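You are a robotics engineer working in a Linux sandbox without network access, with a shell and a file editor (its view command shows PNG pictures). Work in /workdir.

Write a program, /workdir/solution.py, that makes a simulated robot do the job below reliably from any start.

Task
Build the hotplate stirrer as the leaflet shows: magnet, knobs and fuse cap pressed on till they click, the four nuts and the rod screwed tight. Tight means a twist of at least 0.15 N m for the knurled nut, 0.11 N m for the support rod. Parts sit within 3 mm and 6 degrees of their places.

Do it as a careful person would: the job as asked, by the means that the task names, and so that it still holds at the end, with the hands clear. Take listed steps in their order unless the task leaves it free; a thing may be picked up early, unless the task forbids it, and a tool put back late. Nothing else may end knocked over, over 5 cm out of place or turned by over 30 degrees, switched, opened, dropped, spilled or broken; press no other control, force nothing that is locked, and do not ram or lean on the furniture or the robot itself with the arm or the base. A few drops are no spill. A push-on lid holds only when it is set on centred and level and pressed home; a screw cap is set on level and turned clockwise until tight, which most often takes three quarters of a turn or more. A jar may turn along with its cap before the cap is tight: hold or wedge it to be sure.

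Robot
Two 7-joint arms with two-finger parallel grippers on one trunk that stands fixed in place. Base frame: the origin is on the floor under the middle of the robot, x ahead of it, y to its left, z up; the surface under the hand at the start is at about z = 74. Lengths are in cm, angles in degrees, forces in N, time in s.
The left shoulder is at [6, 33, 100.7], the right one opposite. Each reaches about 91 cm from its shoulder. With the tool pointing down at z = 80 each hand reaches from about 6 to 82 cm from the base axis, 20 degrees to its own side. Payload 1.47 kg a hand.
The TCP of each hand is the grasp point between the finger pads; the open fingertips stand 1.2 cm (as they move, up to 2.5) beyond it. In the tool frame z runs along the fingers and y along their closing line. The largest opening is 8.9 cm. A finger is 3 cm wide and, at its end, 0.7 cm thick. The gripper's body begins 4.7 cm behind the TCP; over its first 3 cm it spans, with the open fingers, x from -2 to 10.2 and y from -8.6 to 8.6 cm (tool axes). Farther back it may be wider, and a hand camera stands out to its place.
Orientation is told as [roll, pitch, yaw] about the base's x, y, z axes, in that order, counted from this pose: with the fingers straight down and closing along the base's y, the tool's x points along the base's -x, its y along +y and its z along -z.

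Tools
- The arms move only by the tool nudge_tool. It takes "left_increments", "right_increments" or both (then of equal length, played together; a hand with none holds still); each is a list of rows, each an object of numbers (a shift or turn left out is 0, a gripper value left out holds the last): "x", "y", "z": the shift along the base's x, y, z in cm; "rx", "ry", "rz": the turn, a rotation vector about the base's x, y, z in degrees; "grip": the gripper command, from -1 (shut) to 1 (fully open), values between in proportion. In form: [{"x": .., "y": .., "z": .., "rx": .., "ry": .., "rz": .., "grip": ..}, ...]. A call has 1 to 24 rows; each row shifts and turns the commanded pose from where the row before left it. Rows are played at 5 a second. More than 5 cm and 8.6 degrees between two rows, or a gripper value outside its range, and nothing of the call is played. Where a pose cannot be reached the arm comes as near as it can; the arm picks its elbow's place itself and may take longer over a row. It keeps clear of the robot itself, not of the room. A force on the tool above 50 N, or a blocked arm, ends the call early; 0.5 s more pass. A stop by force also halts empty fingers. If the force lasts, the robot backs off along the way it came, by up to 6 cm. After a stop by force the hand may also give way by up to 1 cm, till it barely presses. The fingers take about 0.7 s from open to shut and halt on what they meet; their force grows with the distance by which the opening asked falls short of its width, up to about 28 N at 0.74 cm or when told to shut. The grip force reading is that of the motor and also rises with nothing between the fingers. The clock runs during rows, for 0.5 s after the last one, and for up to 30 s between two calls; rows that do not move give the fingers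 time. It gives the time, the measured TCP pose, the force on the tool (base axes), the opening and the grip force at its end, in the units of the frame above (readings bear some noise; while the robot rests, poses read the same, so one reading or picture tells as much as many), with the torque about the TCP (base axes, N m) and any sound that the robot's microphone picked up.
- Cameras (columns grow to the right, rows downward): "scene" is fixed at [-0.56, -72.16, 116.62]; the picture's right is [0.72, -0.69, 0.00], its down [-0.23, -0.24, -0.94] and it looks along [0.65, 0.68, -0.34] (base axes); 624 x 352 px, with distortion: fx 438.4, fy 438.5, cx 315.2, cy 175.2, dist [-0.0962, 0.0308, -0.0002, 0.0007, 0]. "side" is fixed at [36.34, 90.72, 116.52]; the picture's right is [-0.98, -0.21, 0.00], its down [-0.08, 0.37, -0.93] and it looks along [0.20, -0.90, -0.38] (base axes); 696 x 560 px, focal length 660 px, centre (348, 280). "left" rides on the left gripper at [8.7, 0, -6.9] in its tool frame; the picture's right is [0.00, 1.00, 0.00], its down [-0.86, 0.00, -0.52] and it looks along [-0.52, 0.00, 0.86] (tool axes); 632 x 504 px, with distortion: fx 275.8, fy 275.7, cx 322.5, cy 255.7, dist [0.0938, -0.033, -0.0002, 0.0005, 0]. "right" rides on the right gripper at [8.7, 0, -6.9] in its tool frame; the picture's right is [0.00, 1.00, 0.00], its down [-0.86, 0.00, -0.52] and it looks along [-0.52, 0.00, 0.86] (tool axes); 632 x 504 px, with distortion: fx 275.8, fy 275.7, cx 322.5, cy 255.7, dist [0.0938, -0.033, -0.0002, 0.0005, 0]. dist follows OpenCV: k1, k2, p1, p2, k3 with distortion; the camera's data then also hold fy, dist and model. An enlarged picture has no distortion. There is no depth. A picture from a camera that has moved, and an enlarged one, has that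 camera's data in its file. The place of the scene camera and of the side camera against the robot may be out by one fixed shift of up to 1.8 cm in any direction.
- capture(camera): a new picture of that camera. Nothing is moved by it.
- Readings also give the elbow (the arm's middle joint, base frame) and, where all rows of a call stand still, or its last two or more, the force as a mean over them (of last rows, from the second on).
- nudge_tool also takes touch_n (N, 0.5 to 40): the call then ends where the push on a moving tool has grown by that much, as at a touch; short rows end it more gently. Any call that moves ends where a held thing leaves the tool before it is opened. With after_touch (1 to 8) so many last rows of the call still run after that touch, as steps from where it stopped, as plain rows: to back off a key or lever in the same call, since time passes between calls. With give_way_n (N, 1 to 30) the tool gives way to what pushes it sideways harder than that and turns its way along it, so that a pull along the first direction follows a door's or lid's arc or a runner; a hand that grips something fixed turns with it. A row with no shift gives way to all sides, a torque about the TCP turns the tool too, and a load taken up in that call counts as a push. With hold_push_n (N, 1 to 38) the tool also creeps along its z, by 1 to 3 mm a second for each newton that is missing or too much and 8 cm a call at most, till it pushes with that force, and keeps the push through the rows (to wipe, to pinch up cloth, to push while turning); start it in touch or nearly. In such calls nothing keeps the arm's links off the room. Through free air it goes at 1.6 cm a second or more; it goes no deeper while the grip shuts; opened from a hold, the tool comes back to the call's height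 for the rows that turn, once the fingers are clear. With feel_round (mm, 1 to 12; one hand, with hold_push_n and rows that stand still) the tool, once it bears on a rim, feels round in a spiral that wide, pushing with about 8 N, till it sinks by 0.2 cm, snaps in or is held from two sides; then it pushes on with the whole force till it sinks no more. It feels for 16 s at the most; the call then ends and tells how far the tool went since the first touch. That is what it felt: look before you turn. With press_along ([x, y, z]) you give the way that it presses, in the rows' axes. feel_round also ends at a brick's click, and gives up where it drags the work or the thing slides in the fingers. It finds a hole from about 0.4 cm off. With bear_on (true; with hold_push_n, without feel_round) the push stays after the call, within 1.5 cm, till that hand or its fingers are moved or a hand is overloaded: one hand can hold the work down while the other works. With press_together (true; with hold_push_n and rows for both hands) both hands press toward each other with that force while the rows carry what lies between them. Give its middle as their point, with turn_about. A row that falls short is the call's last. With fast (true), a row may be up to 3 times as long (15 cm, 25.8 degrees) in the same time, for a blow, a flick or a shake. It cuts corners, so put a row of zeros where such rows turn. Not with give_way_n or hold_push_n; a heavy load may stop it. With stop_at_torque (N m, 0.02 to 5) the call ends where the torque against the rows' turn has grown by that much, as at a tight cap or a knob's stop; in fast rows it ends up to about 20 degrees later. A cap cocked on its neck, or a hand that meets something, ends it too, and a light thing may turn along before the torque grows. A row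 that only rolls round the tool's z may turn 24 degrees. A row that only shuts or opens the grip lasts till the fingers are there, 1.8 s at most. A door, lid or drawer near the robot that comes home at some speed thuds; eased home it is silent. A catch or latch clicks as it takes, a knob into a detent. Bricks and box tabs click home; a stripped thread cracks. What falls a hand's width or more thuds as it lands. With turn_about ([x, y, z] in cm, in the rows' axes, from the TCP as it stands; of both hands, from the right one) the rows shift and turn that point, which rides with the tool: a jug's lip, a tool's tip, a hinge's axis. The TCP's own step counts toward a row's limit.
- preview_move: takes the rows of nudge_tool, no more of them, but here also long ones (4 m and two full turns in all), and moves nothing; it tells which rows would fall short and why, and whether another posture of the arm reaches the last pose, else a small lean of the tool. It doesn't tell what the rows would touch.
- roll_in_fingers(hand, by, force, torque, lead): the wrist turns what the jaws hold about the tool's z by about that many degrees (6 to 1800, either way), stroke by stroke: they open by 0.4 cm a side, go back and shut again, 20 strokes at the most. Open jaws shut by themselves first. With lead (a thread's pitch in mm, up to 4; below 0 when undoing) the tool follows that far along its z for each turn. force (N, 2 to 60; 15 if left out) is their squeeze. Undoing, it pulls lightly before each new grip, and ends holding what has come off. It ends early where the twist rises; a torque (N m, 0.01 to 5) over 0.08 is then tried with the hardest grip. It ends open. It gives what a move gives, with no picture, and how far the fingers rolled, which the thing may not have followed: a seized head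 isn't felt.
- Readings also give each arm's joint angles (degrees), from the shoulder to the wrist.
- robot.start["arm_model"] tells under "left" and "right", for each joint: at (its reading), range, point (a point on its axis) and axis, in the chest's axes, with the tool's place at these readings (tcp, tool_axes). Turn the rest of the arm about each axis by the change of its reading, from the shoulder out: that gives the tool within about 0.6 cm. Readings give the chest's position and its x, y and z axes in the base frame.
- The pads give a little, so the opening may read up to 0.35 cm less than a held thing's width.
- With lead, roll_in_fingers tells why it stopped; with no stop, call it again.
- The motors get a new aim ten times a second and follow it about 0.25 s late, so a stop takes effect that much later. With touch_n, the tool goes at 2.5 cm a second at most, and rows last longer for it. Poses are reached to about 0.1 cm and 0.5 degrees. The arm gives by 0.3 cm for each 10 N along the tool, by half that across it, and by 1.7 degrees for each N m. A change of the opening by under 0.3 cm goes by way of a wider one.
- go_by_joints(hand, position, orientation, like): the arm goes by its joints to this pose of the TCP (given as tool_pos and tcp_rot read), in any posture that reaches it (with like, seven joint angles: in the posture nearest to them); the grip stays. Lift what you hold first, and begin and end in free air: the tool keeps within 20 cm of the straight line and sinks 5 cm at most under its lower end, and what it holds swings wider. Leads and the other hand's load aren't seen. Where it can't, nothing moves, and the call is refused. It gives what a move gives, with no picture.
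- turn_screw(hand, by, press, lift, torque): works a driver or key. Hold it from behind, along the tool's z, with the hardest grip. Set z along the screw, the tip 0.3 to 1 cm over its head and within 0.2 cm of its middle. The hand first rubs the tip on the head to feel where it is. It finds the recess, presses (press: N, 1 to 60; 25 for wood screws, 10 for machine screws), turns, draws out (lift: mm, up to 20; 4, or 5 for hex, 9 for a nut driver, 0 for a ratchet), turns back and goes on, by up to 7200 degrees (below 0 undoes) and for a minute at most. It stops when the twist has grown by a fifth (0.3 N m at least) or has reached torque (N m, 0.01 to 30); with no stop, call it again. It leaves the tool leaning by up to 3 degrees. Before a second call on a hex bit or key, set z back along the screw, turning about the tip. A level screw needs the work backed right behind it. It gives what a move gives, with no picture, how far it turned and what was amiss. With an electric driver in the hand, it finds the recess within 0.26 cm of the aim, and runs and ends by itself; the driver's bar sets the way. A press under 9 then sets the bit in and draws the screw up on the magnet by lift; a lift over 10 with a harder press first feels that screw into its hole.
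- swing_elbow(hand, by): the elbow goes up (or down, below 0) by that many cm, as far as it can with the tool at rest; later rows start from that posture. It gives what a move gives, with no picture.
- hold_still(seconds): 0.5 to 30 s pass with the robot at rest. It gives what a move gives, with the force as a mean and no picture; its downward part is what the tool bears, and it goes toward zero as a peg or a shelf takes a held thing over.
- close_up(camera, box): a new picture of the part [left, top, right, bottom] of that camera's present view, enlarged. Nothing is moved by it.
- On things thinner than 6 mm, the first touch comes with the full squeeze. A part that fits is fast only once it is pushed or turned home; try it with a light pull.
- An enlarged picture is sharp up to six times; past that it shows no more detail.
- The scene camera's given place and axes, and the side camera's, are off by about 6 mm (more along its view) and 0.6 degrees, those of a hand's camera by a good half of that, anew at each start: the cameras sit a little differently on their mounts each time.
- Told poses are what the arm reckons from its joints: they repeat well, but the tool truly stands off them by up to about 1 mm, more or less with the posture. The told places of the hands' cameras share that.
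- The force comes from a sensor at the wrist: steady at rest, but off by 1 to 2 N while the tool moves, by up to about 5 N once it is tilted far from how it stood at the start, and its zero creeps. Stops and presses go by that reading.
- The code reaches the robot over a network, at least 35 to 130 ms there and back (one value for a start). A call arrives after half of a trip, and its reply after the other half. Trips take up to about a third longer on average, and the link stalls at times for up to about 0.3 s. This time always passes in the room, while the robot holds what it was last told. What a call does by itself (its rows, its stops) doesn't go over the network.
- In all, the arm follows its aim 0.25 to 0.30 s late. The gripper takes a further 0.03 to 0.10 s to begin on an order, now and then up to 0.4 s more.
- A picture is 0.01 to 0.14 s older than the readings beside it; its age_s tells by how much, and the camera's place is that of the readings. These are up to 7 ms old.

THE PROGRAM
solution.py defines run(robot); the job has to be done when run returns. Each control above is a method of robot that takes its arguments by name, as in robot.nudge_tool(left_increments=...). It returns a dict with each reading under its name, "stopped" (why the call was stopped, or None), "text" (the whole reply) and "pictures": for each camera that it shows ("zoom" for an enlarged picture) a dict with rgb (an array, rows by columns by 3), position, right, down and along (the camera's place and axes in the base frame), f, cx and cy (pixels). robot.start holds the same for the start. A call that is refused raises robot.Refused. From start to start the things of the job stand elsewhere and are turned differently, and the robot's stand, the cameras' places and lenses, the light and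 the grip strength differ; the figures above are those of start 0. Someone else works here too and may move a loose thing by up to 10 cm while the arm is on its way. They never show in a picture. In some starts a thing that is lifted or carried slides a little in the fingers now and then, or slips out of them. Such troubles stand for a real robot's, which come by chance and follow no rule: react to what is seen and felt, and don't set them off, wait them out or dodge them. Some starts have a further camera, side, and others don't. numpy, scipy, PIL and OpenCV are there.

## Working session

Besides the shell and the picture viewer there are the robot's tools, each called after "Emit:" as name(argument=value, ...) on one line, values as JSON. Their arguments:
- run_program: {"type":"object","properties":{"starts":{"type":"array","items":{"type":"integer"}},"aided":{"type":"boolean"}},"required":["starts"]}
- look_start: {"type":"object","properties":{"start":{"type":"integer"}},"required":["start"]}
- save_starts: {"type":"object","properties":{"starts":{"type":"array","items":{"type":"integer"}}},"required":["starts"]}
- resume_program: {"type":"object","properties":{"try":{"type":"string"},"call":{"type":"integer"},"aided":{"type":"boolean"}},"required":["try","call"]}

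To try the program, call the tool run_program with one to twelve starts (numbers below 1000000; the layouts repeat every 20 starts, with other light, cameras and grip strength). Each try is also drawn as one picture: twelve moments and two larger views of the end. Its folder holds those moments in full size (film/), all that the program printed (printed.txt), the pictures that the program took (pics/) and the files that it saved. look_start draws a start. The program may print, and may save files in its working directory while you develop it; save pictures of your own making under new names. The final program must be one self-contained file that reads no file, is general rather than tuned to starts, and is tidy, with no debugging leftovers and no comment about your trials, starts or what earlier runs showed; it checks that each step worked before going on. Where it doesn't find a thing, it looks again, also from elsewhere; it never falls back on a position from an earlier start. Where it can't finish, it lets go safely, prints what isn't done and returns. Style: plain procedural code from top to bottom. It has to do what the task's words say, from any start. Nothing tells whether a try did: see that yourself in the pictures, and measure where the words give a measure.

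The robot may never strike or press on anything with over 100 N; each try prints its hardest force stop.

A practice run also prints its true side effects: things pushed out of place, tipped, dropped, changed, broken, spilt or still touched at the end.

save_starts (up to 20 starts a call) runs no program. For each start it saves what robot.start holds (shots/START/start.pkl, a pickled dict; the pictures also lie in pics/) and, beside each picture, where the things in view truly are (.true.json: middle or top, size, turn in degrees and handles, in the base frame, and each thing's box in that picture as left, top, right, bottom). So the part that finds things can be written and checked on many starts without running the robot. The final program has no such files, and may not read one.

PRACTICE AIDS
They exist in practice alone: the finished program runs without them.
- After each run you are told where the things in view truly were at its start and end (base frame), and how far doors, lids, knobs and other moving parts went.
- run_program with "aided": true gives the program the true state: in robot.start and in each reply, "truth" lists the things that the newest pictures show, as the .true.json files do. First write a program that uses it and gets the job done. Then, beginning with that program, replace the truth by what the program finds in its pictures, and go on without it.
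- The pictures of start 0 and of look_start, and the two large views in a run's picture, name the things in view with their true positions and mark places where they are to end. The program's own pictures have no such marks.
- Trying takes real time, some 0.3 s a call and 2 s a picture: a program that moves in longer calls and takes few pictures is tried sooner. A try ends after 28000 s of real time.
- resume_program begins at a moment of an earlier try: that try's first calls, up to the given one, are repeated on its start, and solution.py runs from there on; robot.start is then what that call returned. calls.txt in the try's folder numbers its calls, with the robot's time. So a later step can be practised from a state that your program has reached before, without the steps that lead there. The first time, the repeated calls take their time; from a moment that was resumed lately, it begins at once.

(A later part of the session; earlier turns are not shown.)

```bash
cd /workdir; for s in 107 113; do echo == $s; awk '/carry_top$|carry_top top/{f=1} f{print; n++} n>34{exit}' runs/017_start$s/trace.txt | sed -e "s/'hold_push_n': 14, 'press_together': True, 'turn_about': /P/" -e 's/ T\[[^]]*\]//g' | cut -c1-330; done
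```

```text
== 107
[279 522 959] carry_top top
[279 522 959] side_hold left [0.   8.   3.67] z[ 0.   -0.21 -0.98] x[ 1. -0.  0.] cpu 0.2
[279 522 959] side_hold right [ 0.41 -8.97  3.39] z[ 0.22  0.34 -0.92] x[-0.85  0.52 -0.01] cpu 0.1
[280 528 965]    . nudge 15  l [71.08, 21.16, 82.9] [11.8, 0.2, -178.4] F[0.53, 0.08, 1.06] w0.00/16 q[12, 45, -8, 76, 20, 59, -2]  
[281 534 977]    . nudge 24  r [72.06, 2.37, 99.45] [23.6, -0.5, -29.7] F[0.3, 0.3, -0.2] w0.00/17 q[30, 46, -11, 54, 24, 63, -134]  
[282 537 981]    . nudge 9  r [72.03, 2.33, 82.59] [23.6, -0.5, -29.7] F[0.43, 0.53, -0.13] w0.00/17 q[31, 52, -8, 69, 29, 42, -142]  
[283 538 982]    . nudge 1  r [71.99, 2.5, 82.63] [23.6, -0.6, -29.7] F[0.3, 0.4, -0.1] w0.00/17 q[31, 53, -8, 69, 29, 42, -142]  
[284 539 984]    . nudge 1  r [72.02, 2.35, 82.61] [24.1, -0.5, -30.2] F[0.3, 0.3, 0.0] w0.00/17 q[31, 52, -8, 70, 29, 41, -142]  
[285 540 985]    . nudge 1  r [72.04, 2.35, 82.64] [23.6, -0.6, -29.7] F[0.3, 0.4, 0.0] w0.00/17 q[31, 52, -8, 69, 29, 42, -142]  
[286 542 990]    . nudge 10 {'touch_n': 4} l [71.06, 21.14, 79.93] [11.8, 0.3, -178.4] F[0.7, -0.2, 1.1] w0.00/16 q[12, 47, -7, 77, 21, 56, -3] r [72.0, 2.38, 79.58] [23.6, -0.5, -29.7] F[0.4, 0.5, 0.0] w0.00/17 q[30, 55, -7, 69, 29, 39, -143]  
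[287 544 994]    . nudge 4  l [71.14, 20.31, 79.98] [11.8, 0.3, -178.5] F[0.3, -0.2, 1.5] w0.00/16 q[13, 48, -7, 76, 20, 56, -2] r [71.95, 3.22, 79.6] [23.6, -0.6, -29.7] F[0.3, 0.3, -0.2] w0.00/17 q[31, 56, -7, 68, 29, 39, -142]  
[288 545 998]    . nudge 4 {P[-0.6, 9.0, -2.0]} l [71.34, 20.05, 80.03] [10.9, 0.3, -177.8] F[-0.38, 8.14, 3.12] w0.00/15 q[13, 48, -8, 76, 20, 56, -1] r [72.23, 3.65, 79.63] [23.0, -0.9, -30.2] F[-0.35, -7.94, 1.17] w0.00/17 q[31, 57, -8, 66, 28, 40, -140]  
[289 550 1010]    . nudge 24 {P[-0.9, 8.6, -2.0]} l [71.01, -2.01, 88.45] [12.0, 0.0, -179.1] F[-0.1, 0.1, 0.4] w0.00/16 q[26, 69, -4, 24, 14, 82, 24] r [71.84, -19.64, 88.33] [23.6, -0.5, -30.2] F[-0.1, 0.3, -0.3] w0.00/17 q[10, 34, -4, 89, 29, 46, -162]  
[290 552 1013]    . nudge 7 {P[-0.9, 8.6, -2.0]} l [61.33, -4.1, 88.04] [12.1, 0.1, -179.1] F[0.3, 0.0, 1.1] w0.00/16 q[34, 38, -5, 79, 16, 57, 24] r [61.77, -13.42, 87.94] [23.5, -0.6, -30.1] F[0.4, 0.5, 0.1] w0.00/17 q[16, 19, 0, 114, 30, 33, -157]  
[292 552 1016] carry_top #35 top [60.97 -8.19 85.33] yaw 2.4 tilt 1.9 support 0.35 moved [-0.09  0.18 -0.2 ] TRUE [72.1, -11.7, 78.9] -5 T32
[293 554 1018]    . nudge 3  l [61.33, -3.18, 88.04] [12.1, 0.2, -179.1] F[0.9, -0.2, 1.2] w0.00/16 q[34, 37, -5, 81, 16, 56, 23] r [61.68, -14.37, 87.9] [23.6, -0.5, -30.2] F[0.6, 0.4, -0.1] w0.00/17 q[15, 18, 0, 114, 30, 34, -158]  
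[294 556 1021]    . nudge 4  l [61.36, -3.19, 95.01] [12.0, 0.1, -179.1] F[0.2, -0.2, 1.5] w0.00/16 q[33, 34, -5, 74, 14, 66, 25] r [61.72, -14.42, 94.94] [23.5, -0.6, -30.2] F[0.3, 0.4, -0.4] w0.00/18 q[15, 12, -2, 110, 25, 43, -152]  
[295 560 1028]    . nudge 16  r [34.01, -42.97, 106.7] [0.2, 0.1, -79.8] F[-0.17, 0.16, 0.04] w0.00/17 q[-5, -36, -11, 132, -6, 84, -113]  
[296 560 1029] seen_home #36 top [ 57.37 -10.95  82.88] yaw 0.9 tilt 1.9 support 0.54 moved [-0.06 -0.03  0.26] TRUE [72.1, -11.7, 78.9] -5 T32
[297 565 1039]    . nudge 24  l [33.97, 43.02, 106.73] [-0.2, 0.1, -127.7] F[0.6, 0.0, 0.8] w0.00/16 q[12, -39, -22, 132, -14, 86, 48]  
[298 566 1041]    . nudge 1  l [33.99, 43.05, 106.71] [-0.2, 0.1, -127.8] F[0.74, -0.21, 0.97] w0.00/16 q[12, -39, -22, 132, -14, 86, 48]  
[299 570 1048]    . nudge 16  r [57.42, -10.88, 100.64] [0.0, 0.0, -26.9] F[0.37, 0.77, 0.03] w0.00/18 q[17, 16, 7, 90, -2, 74, -128]  
[301 573 1054]    . nudge 10  r [57.4, -10.87, 100.68] [-0.1, 0.1, -86.7] F[0.25, 0.57, -0.01] w0.00/17 q[22, 16, 2, 90, 0, 74, -70]  
[302 573 1056] inspect #37 top [ 57.56 -11.17  80.09] yaw 0.9 tilt 2.4 support 0.71 moved [ 0.13 -0.25 -2.53] TRUE [72.1, -11.7, 78.9] -5 T32
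[302 573 1056] TROUBLE in build_in RuntimeError('the top is not in its seat')
[302 573 1056] recover
[302 573 1056] let_go
[303 575 1059]    . nudge 1  r [57.4, -10.88, 100.67] [-0.1, 0.1, -86.7] F[0.23, 0.43, -0.04] w0.81/0 q[22, 16, 2, 90, 0, 74, -70]  
[304 577 1061]    . nudge 4  r [57.36, -10.9, 104.65] [-0.1, 0.1, -86.7] F[0.3, 0.4, -0.2] w0.81/0 q[22, 16, 2, 83, 0, 80, -70]  
[304 577 1061] build_in ('top', 2.11, 0, 7.45, 9.33, 4)
[305 578 1063]    . nudge 5  r [57.61, -11.19, 98.05] [-0.2, 0.1, -97.0] F[0.44, 0.64, -0.29] w0.81/0 q[22, 17, 1, 93, 0, 70, -60]  
[307 581 1068]    . nudge 10  r [57.47, -11.16, 98.15] [0.2, -0.2, -37.2] F[0.08, 0.41, -0.05] w0.81/0 q[16, 17, 8, 94, -3, 70, -118]  
[308 581 1070] inspect #38 top [ 57.59 -11.15  80.34] yaw 1.6 tilt 4.2 support 0.78 moved [0.03 0.02 0.25] TRUE [72.1, -11.7, 78.9] -5 T32
[308 581 1070] carry_top top
[308 581 1071] TROUBLE in build_in RuntimeError('the left hand has no room at the top plate')
== 113
[232 416 752] carry_top top
[232 416 752] side_hold left [0.   8.   3.67] z[ 0.   -0.21 -0.98] x[ 1. -0.  0.] cpu 0.2
[232 416 752] side_hold right [-0.03 -9.2   3.15] z[ 0.39  0.43 -0.81] x[-0.82  0.56 -0.1 ] cpu 0.1
[233 420 758]    . nudge 15  l [72.79, 26.86, 82.89] [11.8, -0.2, -175.8] F[-0.19, 0.07, -0.15] w0.00/21 q[8, 48, -11, 70, 22, 63, -5]  
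[234 421 759]    . nudge 1  l [72.7, 26.97, 82.99] [12.0, 0.3, -175.8] F[-0.1, 0.3, 0.2] w0.00/21 q[8, 47, -10, 72, 22, 62, -5]  
[235 422 760]    . nudge 1  l [72.89, 26.95, 82.93] [12.3, -0.2, -175.8] F[-0.6, 0.0, 0.2] w0.00/20 q[8, 48, -10, 70, 22, 63, -5]  
[236 423 761]    . nudge 1  l [72.75, 27.02, 82.96] [11.9, 0.3, -175.8] F[-0.3, 0.6, 0.0] w0.00/20 q[8, 47, -10, 72, 22, 62, -5]  
[237 428 770]    . nudge 24  r [74.12, 8.05, 82.44] [35.5, -5.8, -30.0] F[0.3, -0.8, -0.3] w0.00/23 q[172, -100, -79, 63, -105, 59, -97]  
[238 429 771]    . nudge 2  r [74.1, 8.04, 82.4] [35.6, -5.8, -30.1] F[0.29, -0.66, -0.59] w0.00/23 q[172, -100, -79, 63, -105, 59, -97]  
[239 430 773]    . nudge 1  r [74.22, 8.04, 82.41] [35.6, -5.8, -30.1] F[0.3, -0.3, -0.5] w0.00/23 q[172, -100, -79, 63, -105, 59, -98]  
[240 431 774]    . nudge 1  r [74.18, 8.01, 82.44] [34.9, -5.4, -30.0] F[0.5, -1.0, -0.6] w0.00/23 q[173, -100, -79, 62, -105, 60, -98]  
[241 432 775]    . nudge 1  r [74.16, 7.97, 82.47] [35.6, -5.8, -30.1] F[0.4, -0.7, -0.7] w0.00/23 q[172, -100, -79, 63, -105, 59, -97]  
[242 435 779]    . nudge 10 {'touch_n': 4} l [72.73, 26.95, 79.93] [11.9, 0.3, -175.8] F[-0.3, 0.2, 0.3] w0.00/21 q[8, 50, -10, 73, 23, 58, -6] r [74.11, 8.03, 79.41] [35.6, -5.8, -30.1] F[0.4, -0.6, -0.5] w0.00/23 q[172, -101, -83, 62, -104, 55, -97]  
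[243 436 782]    . nudge 4  l [72.81, 26.14, 79.97] [11.9, 0.3, -175.8] F[-0.1, 0.1, 0.0] w0.00/21 q[9, 50, -10, 72, 23, 58, -5] r [74.02, 8.89, 79.43] [35.6, -5.8, -30.1] F[0.4, -0.5, -0.8] w0.00/22 q[174, -100, -83, 61, -104, 55, -97]  
[244 437 784]    . nudge 4 {P[-0.6, 9.2, -1.8]} l [72.96, 25.89, 79.99] [11.3, 0.4, -175.3] F[-1.0, 5.63, 1.43] w0.00/21 q[9, 50, -10, 72, 22, 58, -4] r [74.3, 9.16, 79.35] [35.5, -5.8, -30.8] F[0.46, -5.73, -0.79] w0.00/22 q[175, -100, -83, 59, -104, 55, -97]  
[245 438 786]    . nudge 24 {P[-0.9, 8.9, -1.7]} l [72.97, 25.76, 80.07] [11.2, 0.3, -175.3] F[-0.4, 9.1, -0.6] w0.00/20 q[10, 50, -10, 72, 22, 59, -4] r [74.41, 9.04, 79.36] [35.3, -5.9, -30.8] F[0.6, -9.2, -1.5] w0.00/23 q[175, -97, -88, 59, -100, 52, -96]  
[246 441 805]    . nudge 10 {P[-0.9, 8.9, -1.7]} l [58.28, 27.36, 79.94] [11.3, 0.7, -175.0] F[-0.5, 11.9, 4.2] w0.00/21 q[13, 24, -10, 117, 24, 40, -10] r [59.98, 10.72, 79.59] [34.8, -6.2, -30.9] F[-0.4, -26.0, 8.9] w0.00/23 q[160, -91, -96, 96, -110, 54, -68]  
[248 441 808] carry_top #38 top [59.18 19.67 77.4 ] yaw 5.6 tilt 1.7 support 0.72 moved [ 0.23  0.09 -0.12] TRUE [59.4, 19.6, 77.4] 5 T1
[248 441 808] carry_top #39 housing [55.24 -2.38 78.63] yaw -177.1 tilt 0.1 support 0.70 moved [ 0.03  0.04 -0.01] TRUE [51.7, -2.5, 78.4] -169 T2
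[249 447 854]    . nudge 24 {P[-0.8, 9.0, -1.9]} l [56.5, 21.32, 81.4] [10.5, -0.2, -175.3] F[0.2, 20.5, -1.0] w0.00/20 q[19, 20, -9, 119, 21, 40, -1] r [57.88, 4.72, 80.96] [34.3, -6.1, -32.1] F[4.5, -9.7, 0.3] w0.00/22 q[148, -88, -96, 110, -109, 54, -65]  
[250 452 911]    . nudge 24 {P[-0.8, 9.0, -1.9]} l [54.46, 14.43, 83.29] [9.8, -0.6, -176.3] F[-3.5, 18.1, -0.3] w0.00/20 q[25, 18, -7, 119, 17, 42, 9] r [55.71, -2.2, 82.51] [35.7, -5.3, -32.7] F[4.9, -11.2, -3.4] w0.00/22 q[133, -85, -95, 122, -107, 51, -66]  
[251 458 973]    . nudge 24 {P[-0.8, 9.0, -1.9]} l [53.06, 7.93, 85.47] [9.3, -0.2, -176.8] F[2.2, 20.2, 1.2] w0.00/21 q[30, 17, -5, 116, 14, 44, 19] r [53.27, -8.76, 84.42] [36.1, -4.6, -32.9] F[-0.7, -10.2, -1.8] w0.00/23 q[119, -83, -93, 132, -102, 49, -72]  
[252 460 1005]    . nudge 9 {P[-0.8, 9.0, -1.9]} l [52.29, 4.06, 86.08] [9.7, -0.6, -177.8] F[1.2, 11.1, 1.1] w0.00/21 q[33, 19, -4, 113, 14, 45, 22] r [52.45, -9.56, 85.3] [36.7, -4.4, -32.6] F[0.2, -0.6, -0.4] w0.00/23 q[116, -82, -92, 135, -101, 49, -73]  
[253 461 1016]    . nudge 13 {P[-0.0, 7.5, -1.7], 'touch_n': 4} l [52.39, 3.48, 86.4] [9.0, -0.5, -177.3] F[0.0, -0.1, -0.4] w0.00/21 q[34, 19, -4, 112, 13, 46, 24] r [52.82, -9.66, 85.47] [37.0, -3.8, -32.3] F[1.0, -1.0, -0.9] w0.00/22 q[116, -83, -92, 134, -100, 48, -74] stopped in row 2 (right hand): the force on the tool cha
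[254 462 1021]    . nudge 4 {P[-0.2, 7.3, -1.6]} l [53.26, 1.03, 86.64] [7.6, -0.9, -177.1] F[0.0, 0.4, 0.2] w0.00/20 q[35, 23, -4, 105, 11, 49, 28] r [53.5, -7.59, 85.75] [38.1, -2.4, -32.3] F[0.5, -0.5, -0.6] w0.00/23 q[120, -83, -92, 131, -100, 48, -72]  
[255 464 1024]    . nudge 13 {P[-0.1, 5.1, -1.6], 'touch_n': 4} l [53.49, -0.07, 86.27] [6.1, -1.5, -179.0] F[0.4, 0.8, 0.1] w0.00/21 q[36, 25, -3, 102, 9, 51, 28] r [53.41, -6.39, 85.46] [39.3, -1.1, -34.3] F[0.8, -0.4, -0.9] w0.00/23 q[121, -84, -93, 131, -102, 46, -68] stopped in row 4 (left hand): the force on the tool chang
[256 465 1026]    . nudge 4 {P[0.0, 4.0, -1.7]} l [53.43, -0.25, 86.5] [5.2, -2.1, 178.3] F[-0.7, 13.7, 1.4] w0.00/20 q[36, 26, -3, 100, 9, 54, 26] r [53.05, -6.36, 85.64] [40.6, 0.6, -38.8] F[1.2, -13.7, -2.1] w0.00/22 q[121, -84, -93, 132, -106, 46, -60]  
[257 466 1028]    . nudge 13 {P[0.2, 3.9, -1.6], 'touch_n': 4} l [53.38, -0.31, 86.6] [5.3, -1.9, 177.2] F[-0.4, 0.7, 0.3] w0.00/21 q[36, 26, -3, 100, 8, 54, 26] r [52.87, -6.36, 85.6] [40.9, 1.8, -39.3] F[0.7, -0.9, -0.8] w0.00/23 q[120, -84, -93, 132, -106, 46, -59] stopped in row 2 (right hand): the force on the tool changed 
[258 467 1029]    . nudge 2 {P[0.3, 3.9, -1.6]} l [53.75, -0.15, 86.65] [3.9, -2.5, 177.8] F[-0.2, 11.2, 2.9] w0.00/21 q[36, 27, -3, 98, 7, 56, 27] r [53.27, -6.06, 85.62] [42.1, 3.2, -40.0] F[0.7, -11.6, -3.5] w0.00/22 q[120, -85, -94, 132, -107, 44, -58]  
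[259 468 1031]    . nudge 13 {P[0.2, 3.9, -1.5], 'touch_n': 4} l [53.63, -0.21, 86.59] [3.8, -2.8, 177.5] F[0.3, 1.3, -0.2] w0.00/20 q[36, 27, -3, 97, 7, 56, 27] r [53.12, -6.03, 85.61] [42.6, 4.0, -40.3] F[-0.6, -2.1, -0.3] w0.00/22 q[120, -85, -94, 132, -107, 44, -58] stopped in row 2 (left hand): the force on the tool changed
[260 469 1033]    . nudge 3 {P[0.2, 3.8, -1.5]} l [53.83, -0.83, 86.62] [3.2, -3.0, 177.4] F[-0.1, 13.2, 3.2] w0.00/20 q[36, 29, -3, 95, 7, 58, 27] r [53.26, -6.47, 85.56] [43.8, 5.7, -41.9] F[0.4, -13.5, -3.5] w0.00/22 q[119, -86, -95, 133, -108, 42, -56]  
[261 473 1038]    . nudge 13 {P[0.3, 3.8, -1.5], 'touch_n': 4} l [53.56, -0.93, 85.14] [1.7, -3.8, 176.4] F[0.9, 14.2, 3.4] w0.00/21 q[37, 30, -3, 95, 6, 58, 27] r [52.83, -6.5, 83.96] [44.6, 7.5, -42.9] F[-0.4, -14.1, -3.8] w0.00/23 q[118, -88, -97, 133, -112, 41, -53]  
[262 474 1040]    . nudge 3  l [52.95, -0.94, 85.11] [0.9, -3.9, 175.6] F[-0.2, 0.5, 0.2] w0.00/21 q[37, 30, -3, 95, 5, 58, 28] r [52.6, -6.66, 84.11] [44.0, 6.8, -42.2] F[0.7, -0.6, -0.7] w0.00/22 q[118, -87, -97, 133, -110, 41, -55]  
[263 475 1042]    . nudge 4  l [52.93, -0.92, 92.07] [0.7, -3.9, 175.6] F[-0.1, 0.3, 0.1] w0.00/20 q[37, 26, -3, 90, 4, 68, 28] r [52.52, -6.71, 91.12] [43.9, 6.7, -42.2] F[0.5, -0.5, -0.5] w0.00/23 q[117, -83, -87, 134, -99, 45, -57]  
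[264 479 1048]    . nudge 17  r [34.08, -42.97, 106.78] [0.2, 0.0, -79.8] F[-0.19, -1.15, -0.27] w0.00/22 q[69, -72, -43, 127, -44, 112, -67]  
```

```bash
cd /workdir; ls; wc -l src/*; cat mk.sh
```

```text
__pycache__
bundle.py
dev_shim.py
devlib.py
ds.py
kin.py
mk.sh
mont.py
mounts.pkl
pics
protolib.py
runs
shots
solution.py
src
start0
t_col.py
t_col2.py
t_find.py
t_find2.py
t_fing0.py
t_fing1.py
t_furn.py
t_map.py
t_o1.py
t_o2.py
t_o3.py
t_obj.py
t_plan.py
tmp
tr.sh
tri.py
truth.py
   11 src/00_head.py
   90 src/10_shapes.py
  267 src/20_fit.py
  242 src/30_find.py
  100 src/40_room.py
  183 src/50_move.py
  153 src/60_plan.py
  196 src/70_handle.py
  104 src/80_top.py
  233 src/90_job.py
 1579 total
#!/bin/bash
# usage: mk.sh 'python expr of steps' [resume.pkl]   (dev build)   |   mk.sh final
cd /workdir
if [ "$1" = final ]; then cat src/*.py > solution.py; else
{ cat src/*.py dev_shim.py; echo "RESUME = '$2'"; echo "def pick_steps(robot, S):"; echo "    return $1"; } > solution.py; fi
python3 -m py_compile solution.py && python3 -m pyflakes solution.py 2>/dev/null; wc -l solution.py
```

```bash
cd /workdir; cat src/00_head* src/10_shapes*
```

```text
"""Builds the hotplate stirrer from its leaflet, guided by the two hand cameras and the wrist force.

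Lengths are in cm and angles in degrees. A pose is a 4 x 4 matrix in the base frame.
"""
import re
from itertools import product

import cv2
import numpy as np
from scipy.spatial.transform import Rotation


# ---------------------------------------------------------------- shapes
# A shape stands on its origin, with z up. Its edges are rings (x, y, radius, z), frames (x0, x1, y0, y1, z, corner),
# lines (two ends) and the sides of its posts. Its solids are posts (x, y, radius, z0, z1) and blocks (x0 ... z1).
# step is the spacing of the points along its edges, rough how far the real edges may stray from them.
# The x of the housing, the board and the panel points to the stirrer's rear.

TABLE = 74.0
MAT = 0.6
HOLES = [(5.0, 5.0), (5.0, -5.0), (-5.0, 5.0), (-5.0, -5.0)]
STUDS = [(2.11 + x, y) for x, y in HOLES]
SHAPES = {
    'housing': dict(
        step=0.5, rough=0.04,
        frames=[(-12.86, 12.86, -7.76, 7.76, 5.75, 1.4), (-4.93, 9.49, -7.32, 7.32, 5.75, 0.9),
                (-12.33, -5.48, -7.32, 7.32, 5.75, 0.9)],
        rings=[(2.11, 0, 2.58, 2.29), (2.11, 0, 2.28, 2.29), (11.31, 5, 1.19, 7.1), (11.31, 5, 0.41, 7.1)]
        + [(x, y, 0.24, 9.32) for x, y in STUDS],
        posts=[(x, y, 0.3, 5.8, 9.3) for x, y in STUDS] + [(x, y, 0.88, 1.5, 5.8) for x, y in STUDS]
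        + [(11.31, 5, 1.19, 5.8, 7.1), (11.31, -5, 1.07, 5.8, 7.3), (11.31, -5, 0.6, 7.3, 8.0)],
        blocks=[(-12.4, 12.4, 7.32, 7.76, 0, 5.72), (-12.4, 12.4, -7.76, -7.32, 0, 5.72),
                (-12.86, -12.33, -7.3, 7.3, 0, 5.72), (9.49, 12.86, -7.3, 7.3, 0, 5.72),
                (-5.48, -4.93, -7.3, 7.3, 0, 5.72), (-12.4, 12.4, -7.3, 7.3, 0, 1.4)]),
    'spacer': dict(
        step=0.12, rough=0.025, posts=[(0, 0, 0.8, 0, 2.0)],
        rings=[(0, 0, 0.8, 0.08), (0, 0, 0.78, 1.96), (0, 0, 0.35, 0.07), (0, 0, 0.35, 1.93)]),
    'nut': dict(
        step=0.12, rough=0.05, posts=[(0, 0, 1.08, 0, 1.0)],
        rings=[(0, 0, 1.03, 0.04), (0, 0, 1.03, 0.96), (0, 0, 0.33, 0.02), (0, 0, 0.33, 0.98)]),
    'red knob': dict(step=0.12, rough=0.07, posts=[(0, 0, 1.47, 0, 1.78)], rings=[(0, 0, 1.43, 0), (0, 0, 1.46, 1.75)]),
    'cap': dict(step=0.1, rough=0.06, posts=[(0, 0, 1.03, 0, 2.0)], rings=[(0, 0, 1.0, 0), (0, 0, 1.02, 1.97)]),
    'magnet': dict(
        step=0.2, rough=0.03, posts=[(0, 0, 2.39, 0, 1.0)],
        rings=[(0, 0, 2.39, 0), (0, 0, 2.39, 1.0), (0, 0, 1.08, 1.0), (0, 0, 0.42, 1.0)]),
    'motor': dict(
        step=0.2, rough=0.03, posts=[(0, 0, 2.19, 0, 2.85), (0, 0, 0.25, 3.1, 4.1)],
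        rings=[(0, 0, 2.19, z) for z in (0.2, 0.79, 2.18, 2.82)] + [(0, 0, 1.99, 3.03), (0, 0, 0.61, 3.11)]),
    'fuse': dict(step=0.06, rough=0.02, posts=[(0, 0, 0.31, 1.2, 3.15)], rings=[(0, 0, 0.24, 3.2), (0, 0, 0.31, 2.54)]),
    'rod': dict(
        step=0.3, rough=0.03, posts=[(0, 0, 0.5, 2.2, 21.1), (0, 0, 1.06, 1.4, 2.2)],
        rings=[(0, 0, 0.41, 21.2), (0, 0, 1.06, 2.2)]),
    'board': dict(
        step=0.3, rough=0.035,
        frames=[(-2.8, 2.8, -6.5, 6.5, 0.16, 0.4), (-0.885, 0.885, -1.78, 1.78, 1.98, 0.1), (1.55, 2.4, 2.2, 3.4, 1.0, 0.05)]
        + [(-1.29, 0.09, y - 0.69, y + 0.69, 1.15, 0.1) for y in (-4.62, 4.62)],
        rings=[(1.8, -5.57, 0.25, 0.16), (1.8, 5.57, 0.25, 0.16)],
        posts=[(-0.6, -4.62, 0.29, 1.15, 3.77), (-0.6, 4.62, 0.29, 1.15, 3.77)],
        blocks=[(-2.8, 2.8, -6.5, 6.5, 0, 0.16), (-0.885, 0.885, -1.78, 1.78, 0.1, 1.98), (1.55, 2.4, 2.2, 3.4, 0.1, 1.0),
                (-1.29, 0.09, -5.31, -3.93, 0.1, 1.15), (-1.29, 0.09, 3.93, 5.31, 0.1, 1.15)]),
    'panel': dict(
        step=0.3, rough=0.035, frames=[(-3.8, 3.8, -7.59, 7.59, 0.33, 0.9), (-1.4, 1.13, -2.09, 2.09, 1.25, 0.2)],
        rings=[(-0.68, y, radius, 0.33) for y in (-4.6, 4.6) for radius in (1.76, 2.24)],
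        blocks=[(-3.8, 3.8, -7.59, 7.59, 0, 0.33), (-1.3, 1.1, -2.09, 2.09, 0.3, 1.25)]),
    'shield': dict(
        step=0.4, rough=0.04, frames=[(-6.6, 6.6, -6.6, 6.6, 0.94, 0.3), (-6.6, 6.6, -6.6, 6.6, 0, 0.3)],
        rings=[(x, y, 0.36, 0.13) for x, y in HOLES],
        blocks=[(-6.6, 6.6, -6.6, 6.6, 0, 0.13), (-6.6, -6.45, -6.6, 6.6, 0, 0.94), (6.45, 6.6, -6.6, 6.6, 0, 0.94),
                (-6.6, 6.6, -6.6, -6.45, 0, 0.94), (-6.6, 6.6, 6.45, 6.6, 0, 0.94)]),
    'heater': dict(
        step=0.4, rough=0.04, frames=[(-6.3, 6.3, -6.3, 6.3, 0.34, 0.7)],
        rings=[(x, y, 0.366, 0.34) for x, y in HOLES] + [(0, 0, 0.99, 1.5), (0, 0, 4.19, 0.87), (0, 0, 2.56, 0.93)],
        posts=[(0, 0, 0.99, 0.34, 1.5)], blocks=[(-6.3, 6.3, -6.3, 6.3, 0, 0.34)]),
    'top': dict(
        step=0.4, rough=0.05, frames=[(-6.79, 6.79, -6.79, 6.79, 2.3, 1.0), (-6.8, 6.8, -6.8, 6.8, 0, 1.0)],
        blocks=[(-6.8, 6.8, -6.8, 6.8, 0, 2.3)]),
    'parts mat': dict(
        step=0.7, rough=0.08,
        frames=[(-16.5, 16.5, -16.5, 16.5, MAT, 1.2), (0.7, 3.7, -12.1, -3.1, 1.4, 0.1), (9.6, 13.6, -11.1, -4.1, 1.4, 0.1)],
        posts=[(-4.9, y, 0.25, MAT, 1.3) for y in (11.9, 5.9, -0.1, -6.1)],
        blocks=[(-16.5, 16.5, -16.5, 16.5, 0, MAT), (0.7, 3.7, -12.1, -3.1, 0, 1.4), (9.6, 13.6, -11.1, -4.1, 0, 1.4)]),
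    'plates mat': dict(
        step=0.7, rough=0.08, frames=[(-16.5, 16.5, -16.5, 16.5, MAT, 1.2)],
        posts=[(-4, -4.5, 0.77, MAT, 1.76), (-5.8, -12.5, 1.28, MAT, 1.9)],
        blocks=[(-16.5, 16.5, -16.5, 16.5, 0, MAT), (-12, -5, 5, 12, 0, 2.2), (5, 12, 5, 12, 0, 2.2), (5, 12, -12, -5, 0, 4.1)]),
    'tray': dict(step=0.7, rough=0.1, frames=[(-21.3, 21.3, -7, 7, MAT, 1.2)], blocks=[(-21.3, 21.3, -7, 7, 0, 2.2)]),
    'leaflet': dict(
        step=0.7, rough=0.1, lines=[(0, -21, 0.3, 0, 21, 0.3), (0, -21, 0.3, 15.4, -21, 28), (0, 21, 0.3, 15.4, 21, 28)],
        blocks=[(1.3 * i, 19, -21, 21, 0, 2.4 * (i + 1)) for i in range(13)]),
}
SHAPES['blue knob'] = SHAPES['red knob']


def bounds_of(shape):
    """The block that holds all the solids of a shape."""
    solids = np.array(shape.get('blocks', []) + [(x - r, x + r, y - r, y + r, z0, z1) for x, y, r, z0, z1 in shape.get('posts', [])])
    return np.where([1, 0, 1, 0, 1, 0], solids.min(0), solids.max(0))


BOUNDS = {kind: bounds_of(shape) for kind, shape in SHAPES.items()}
```

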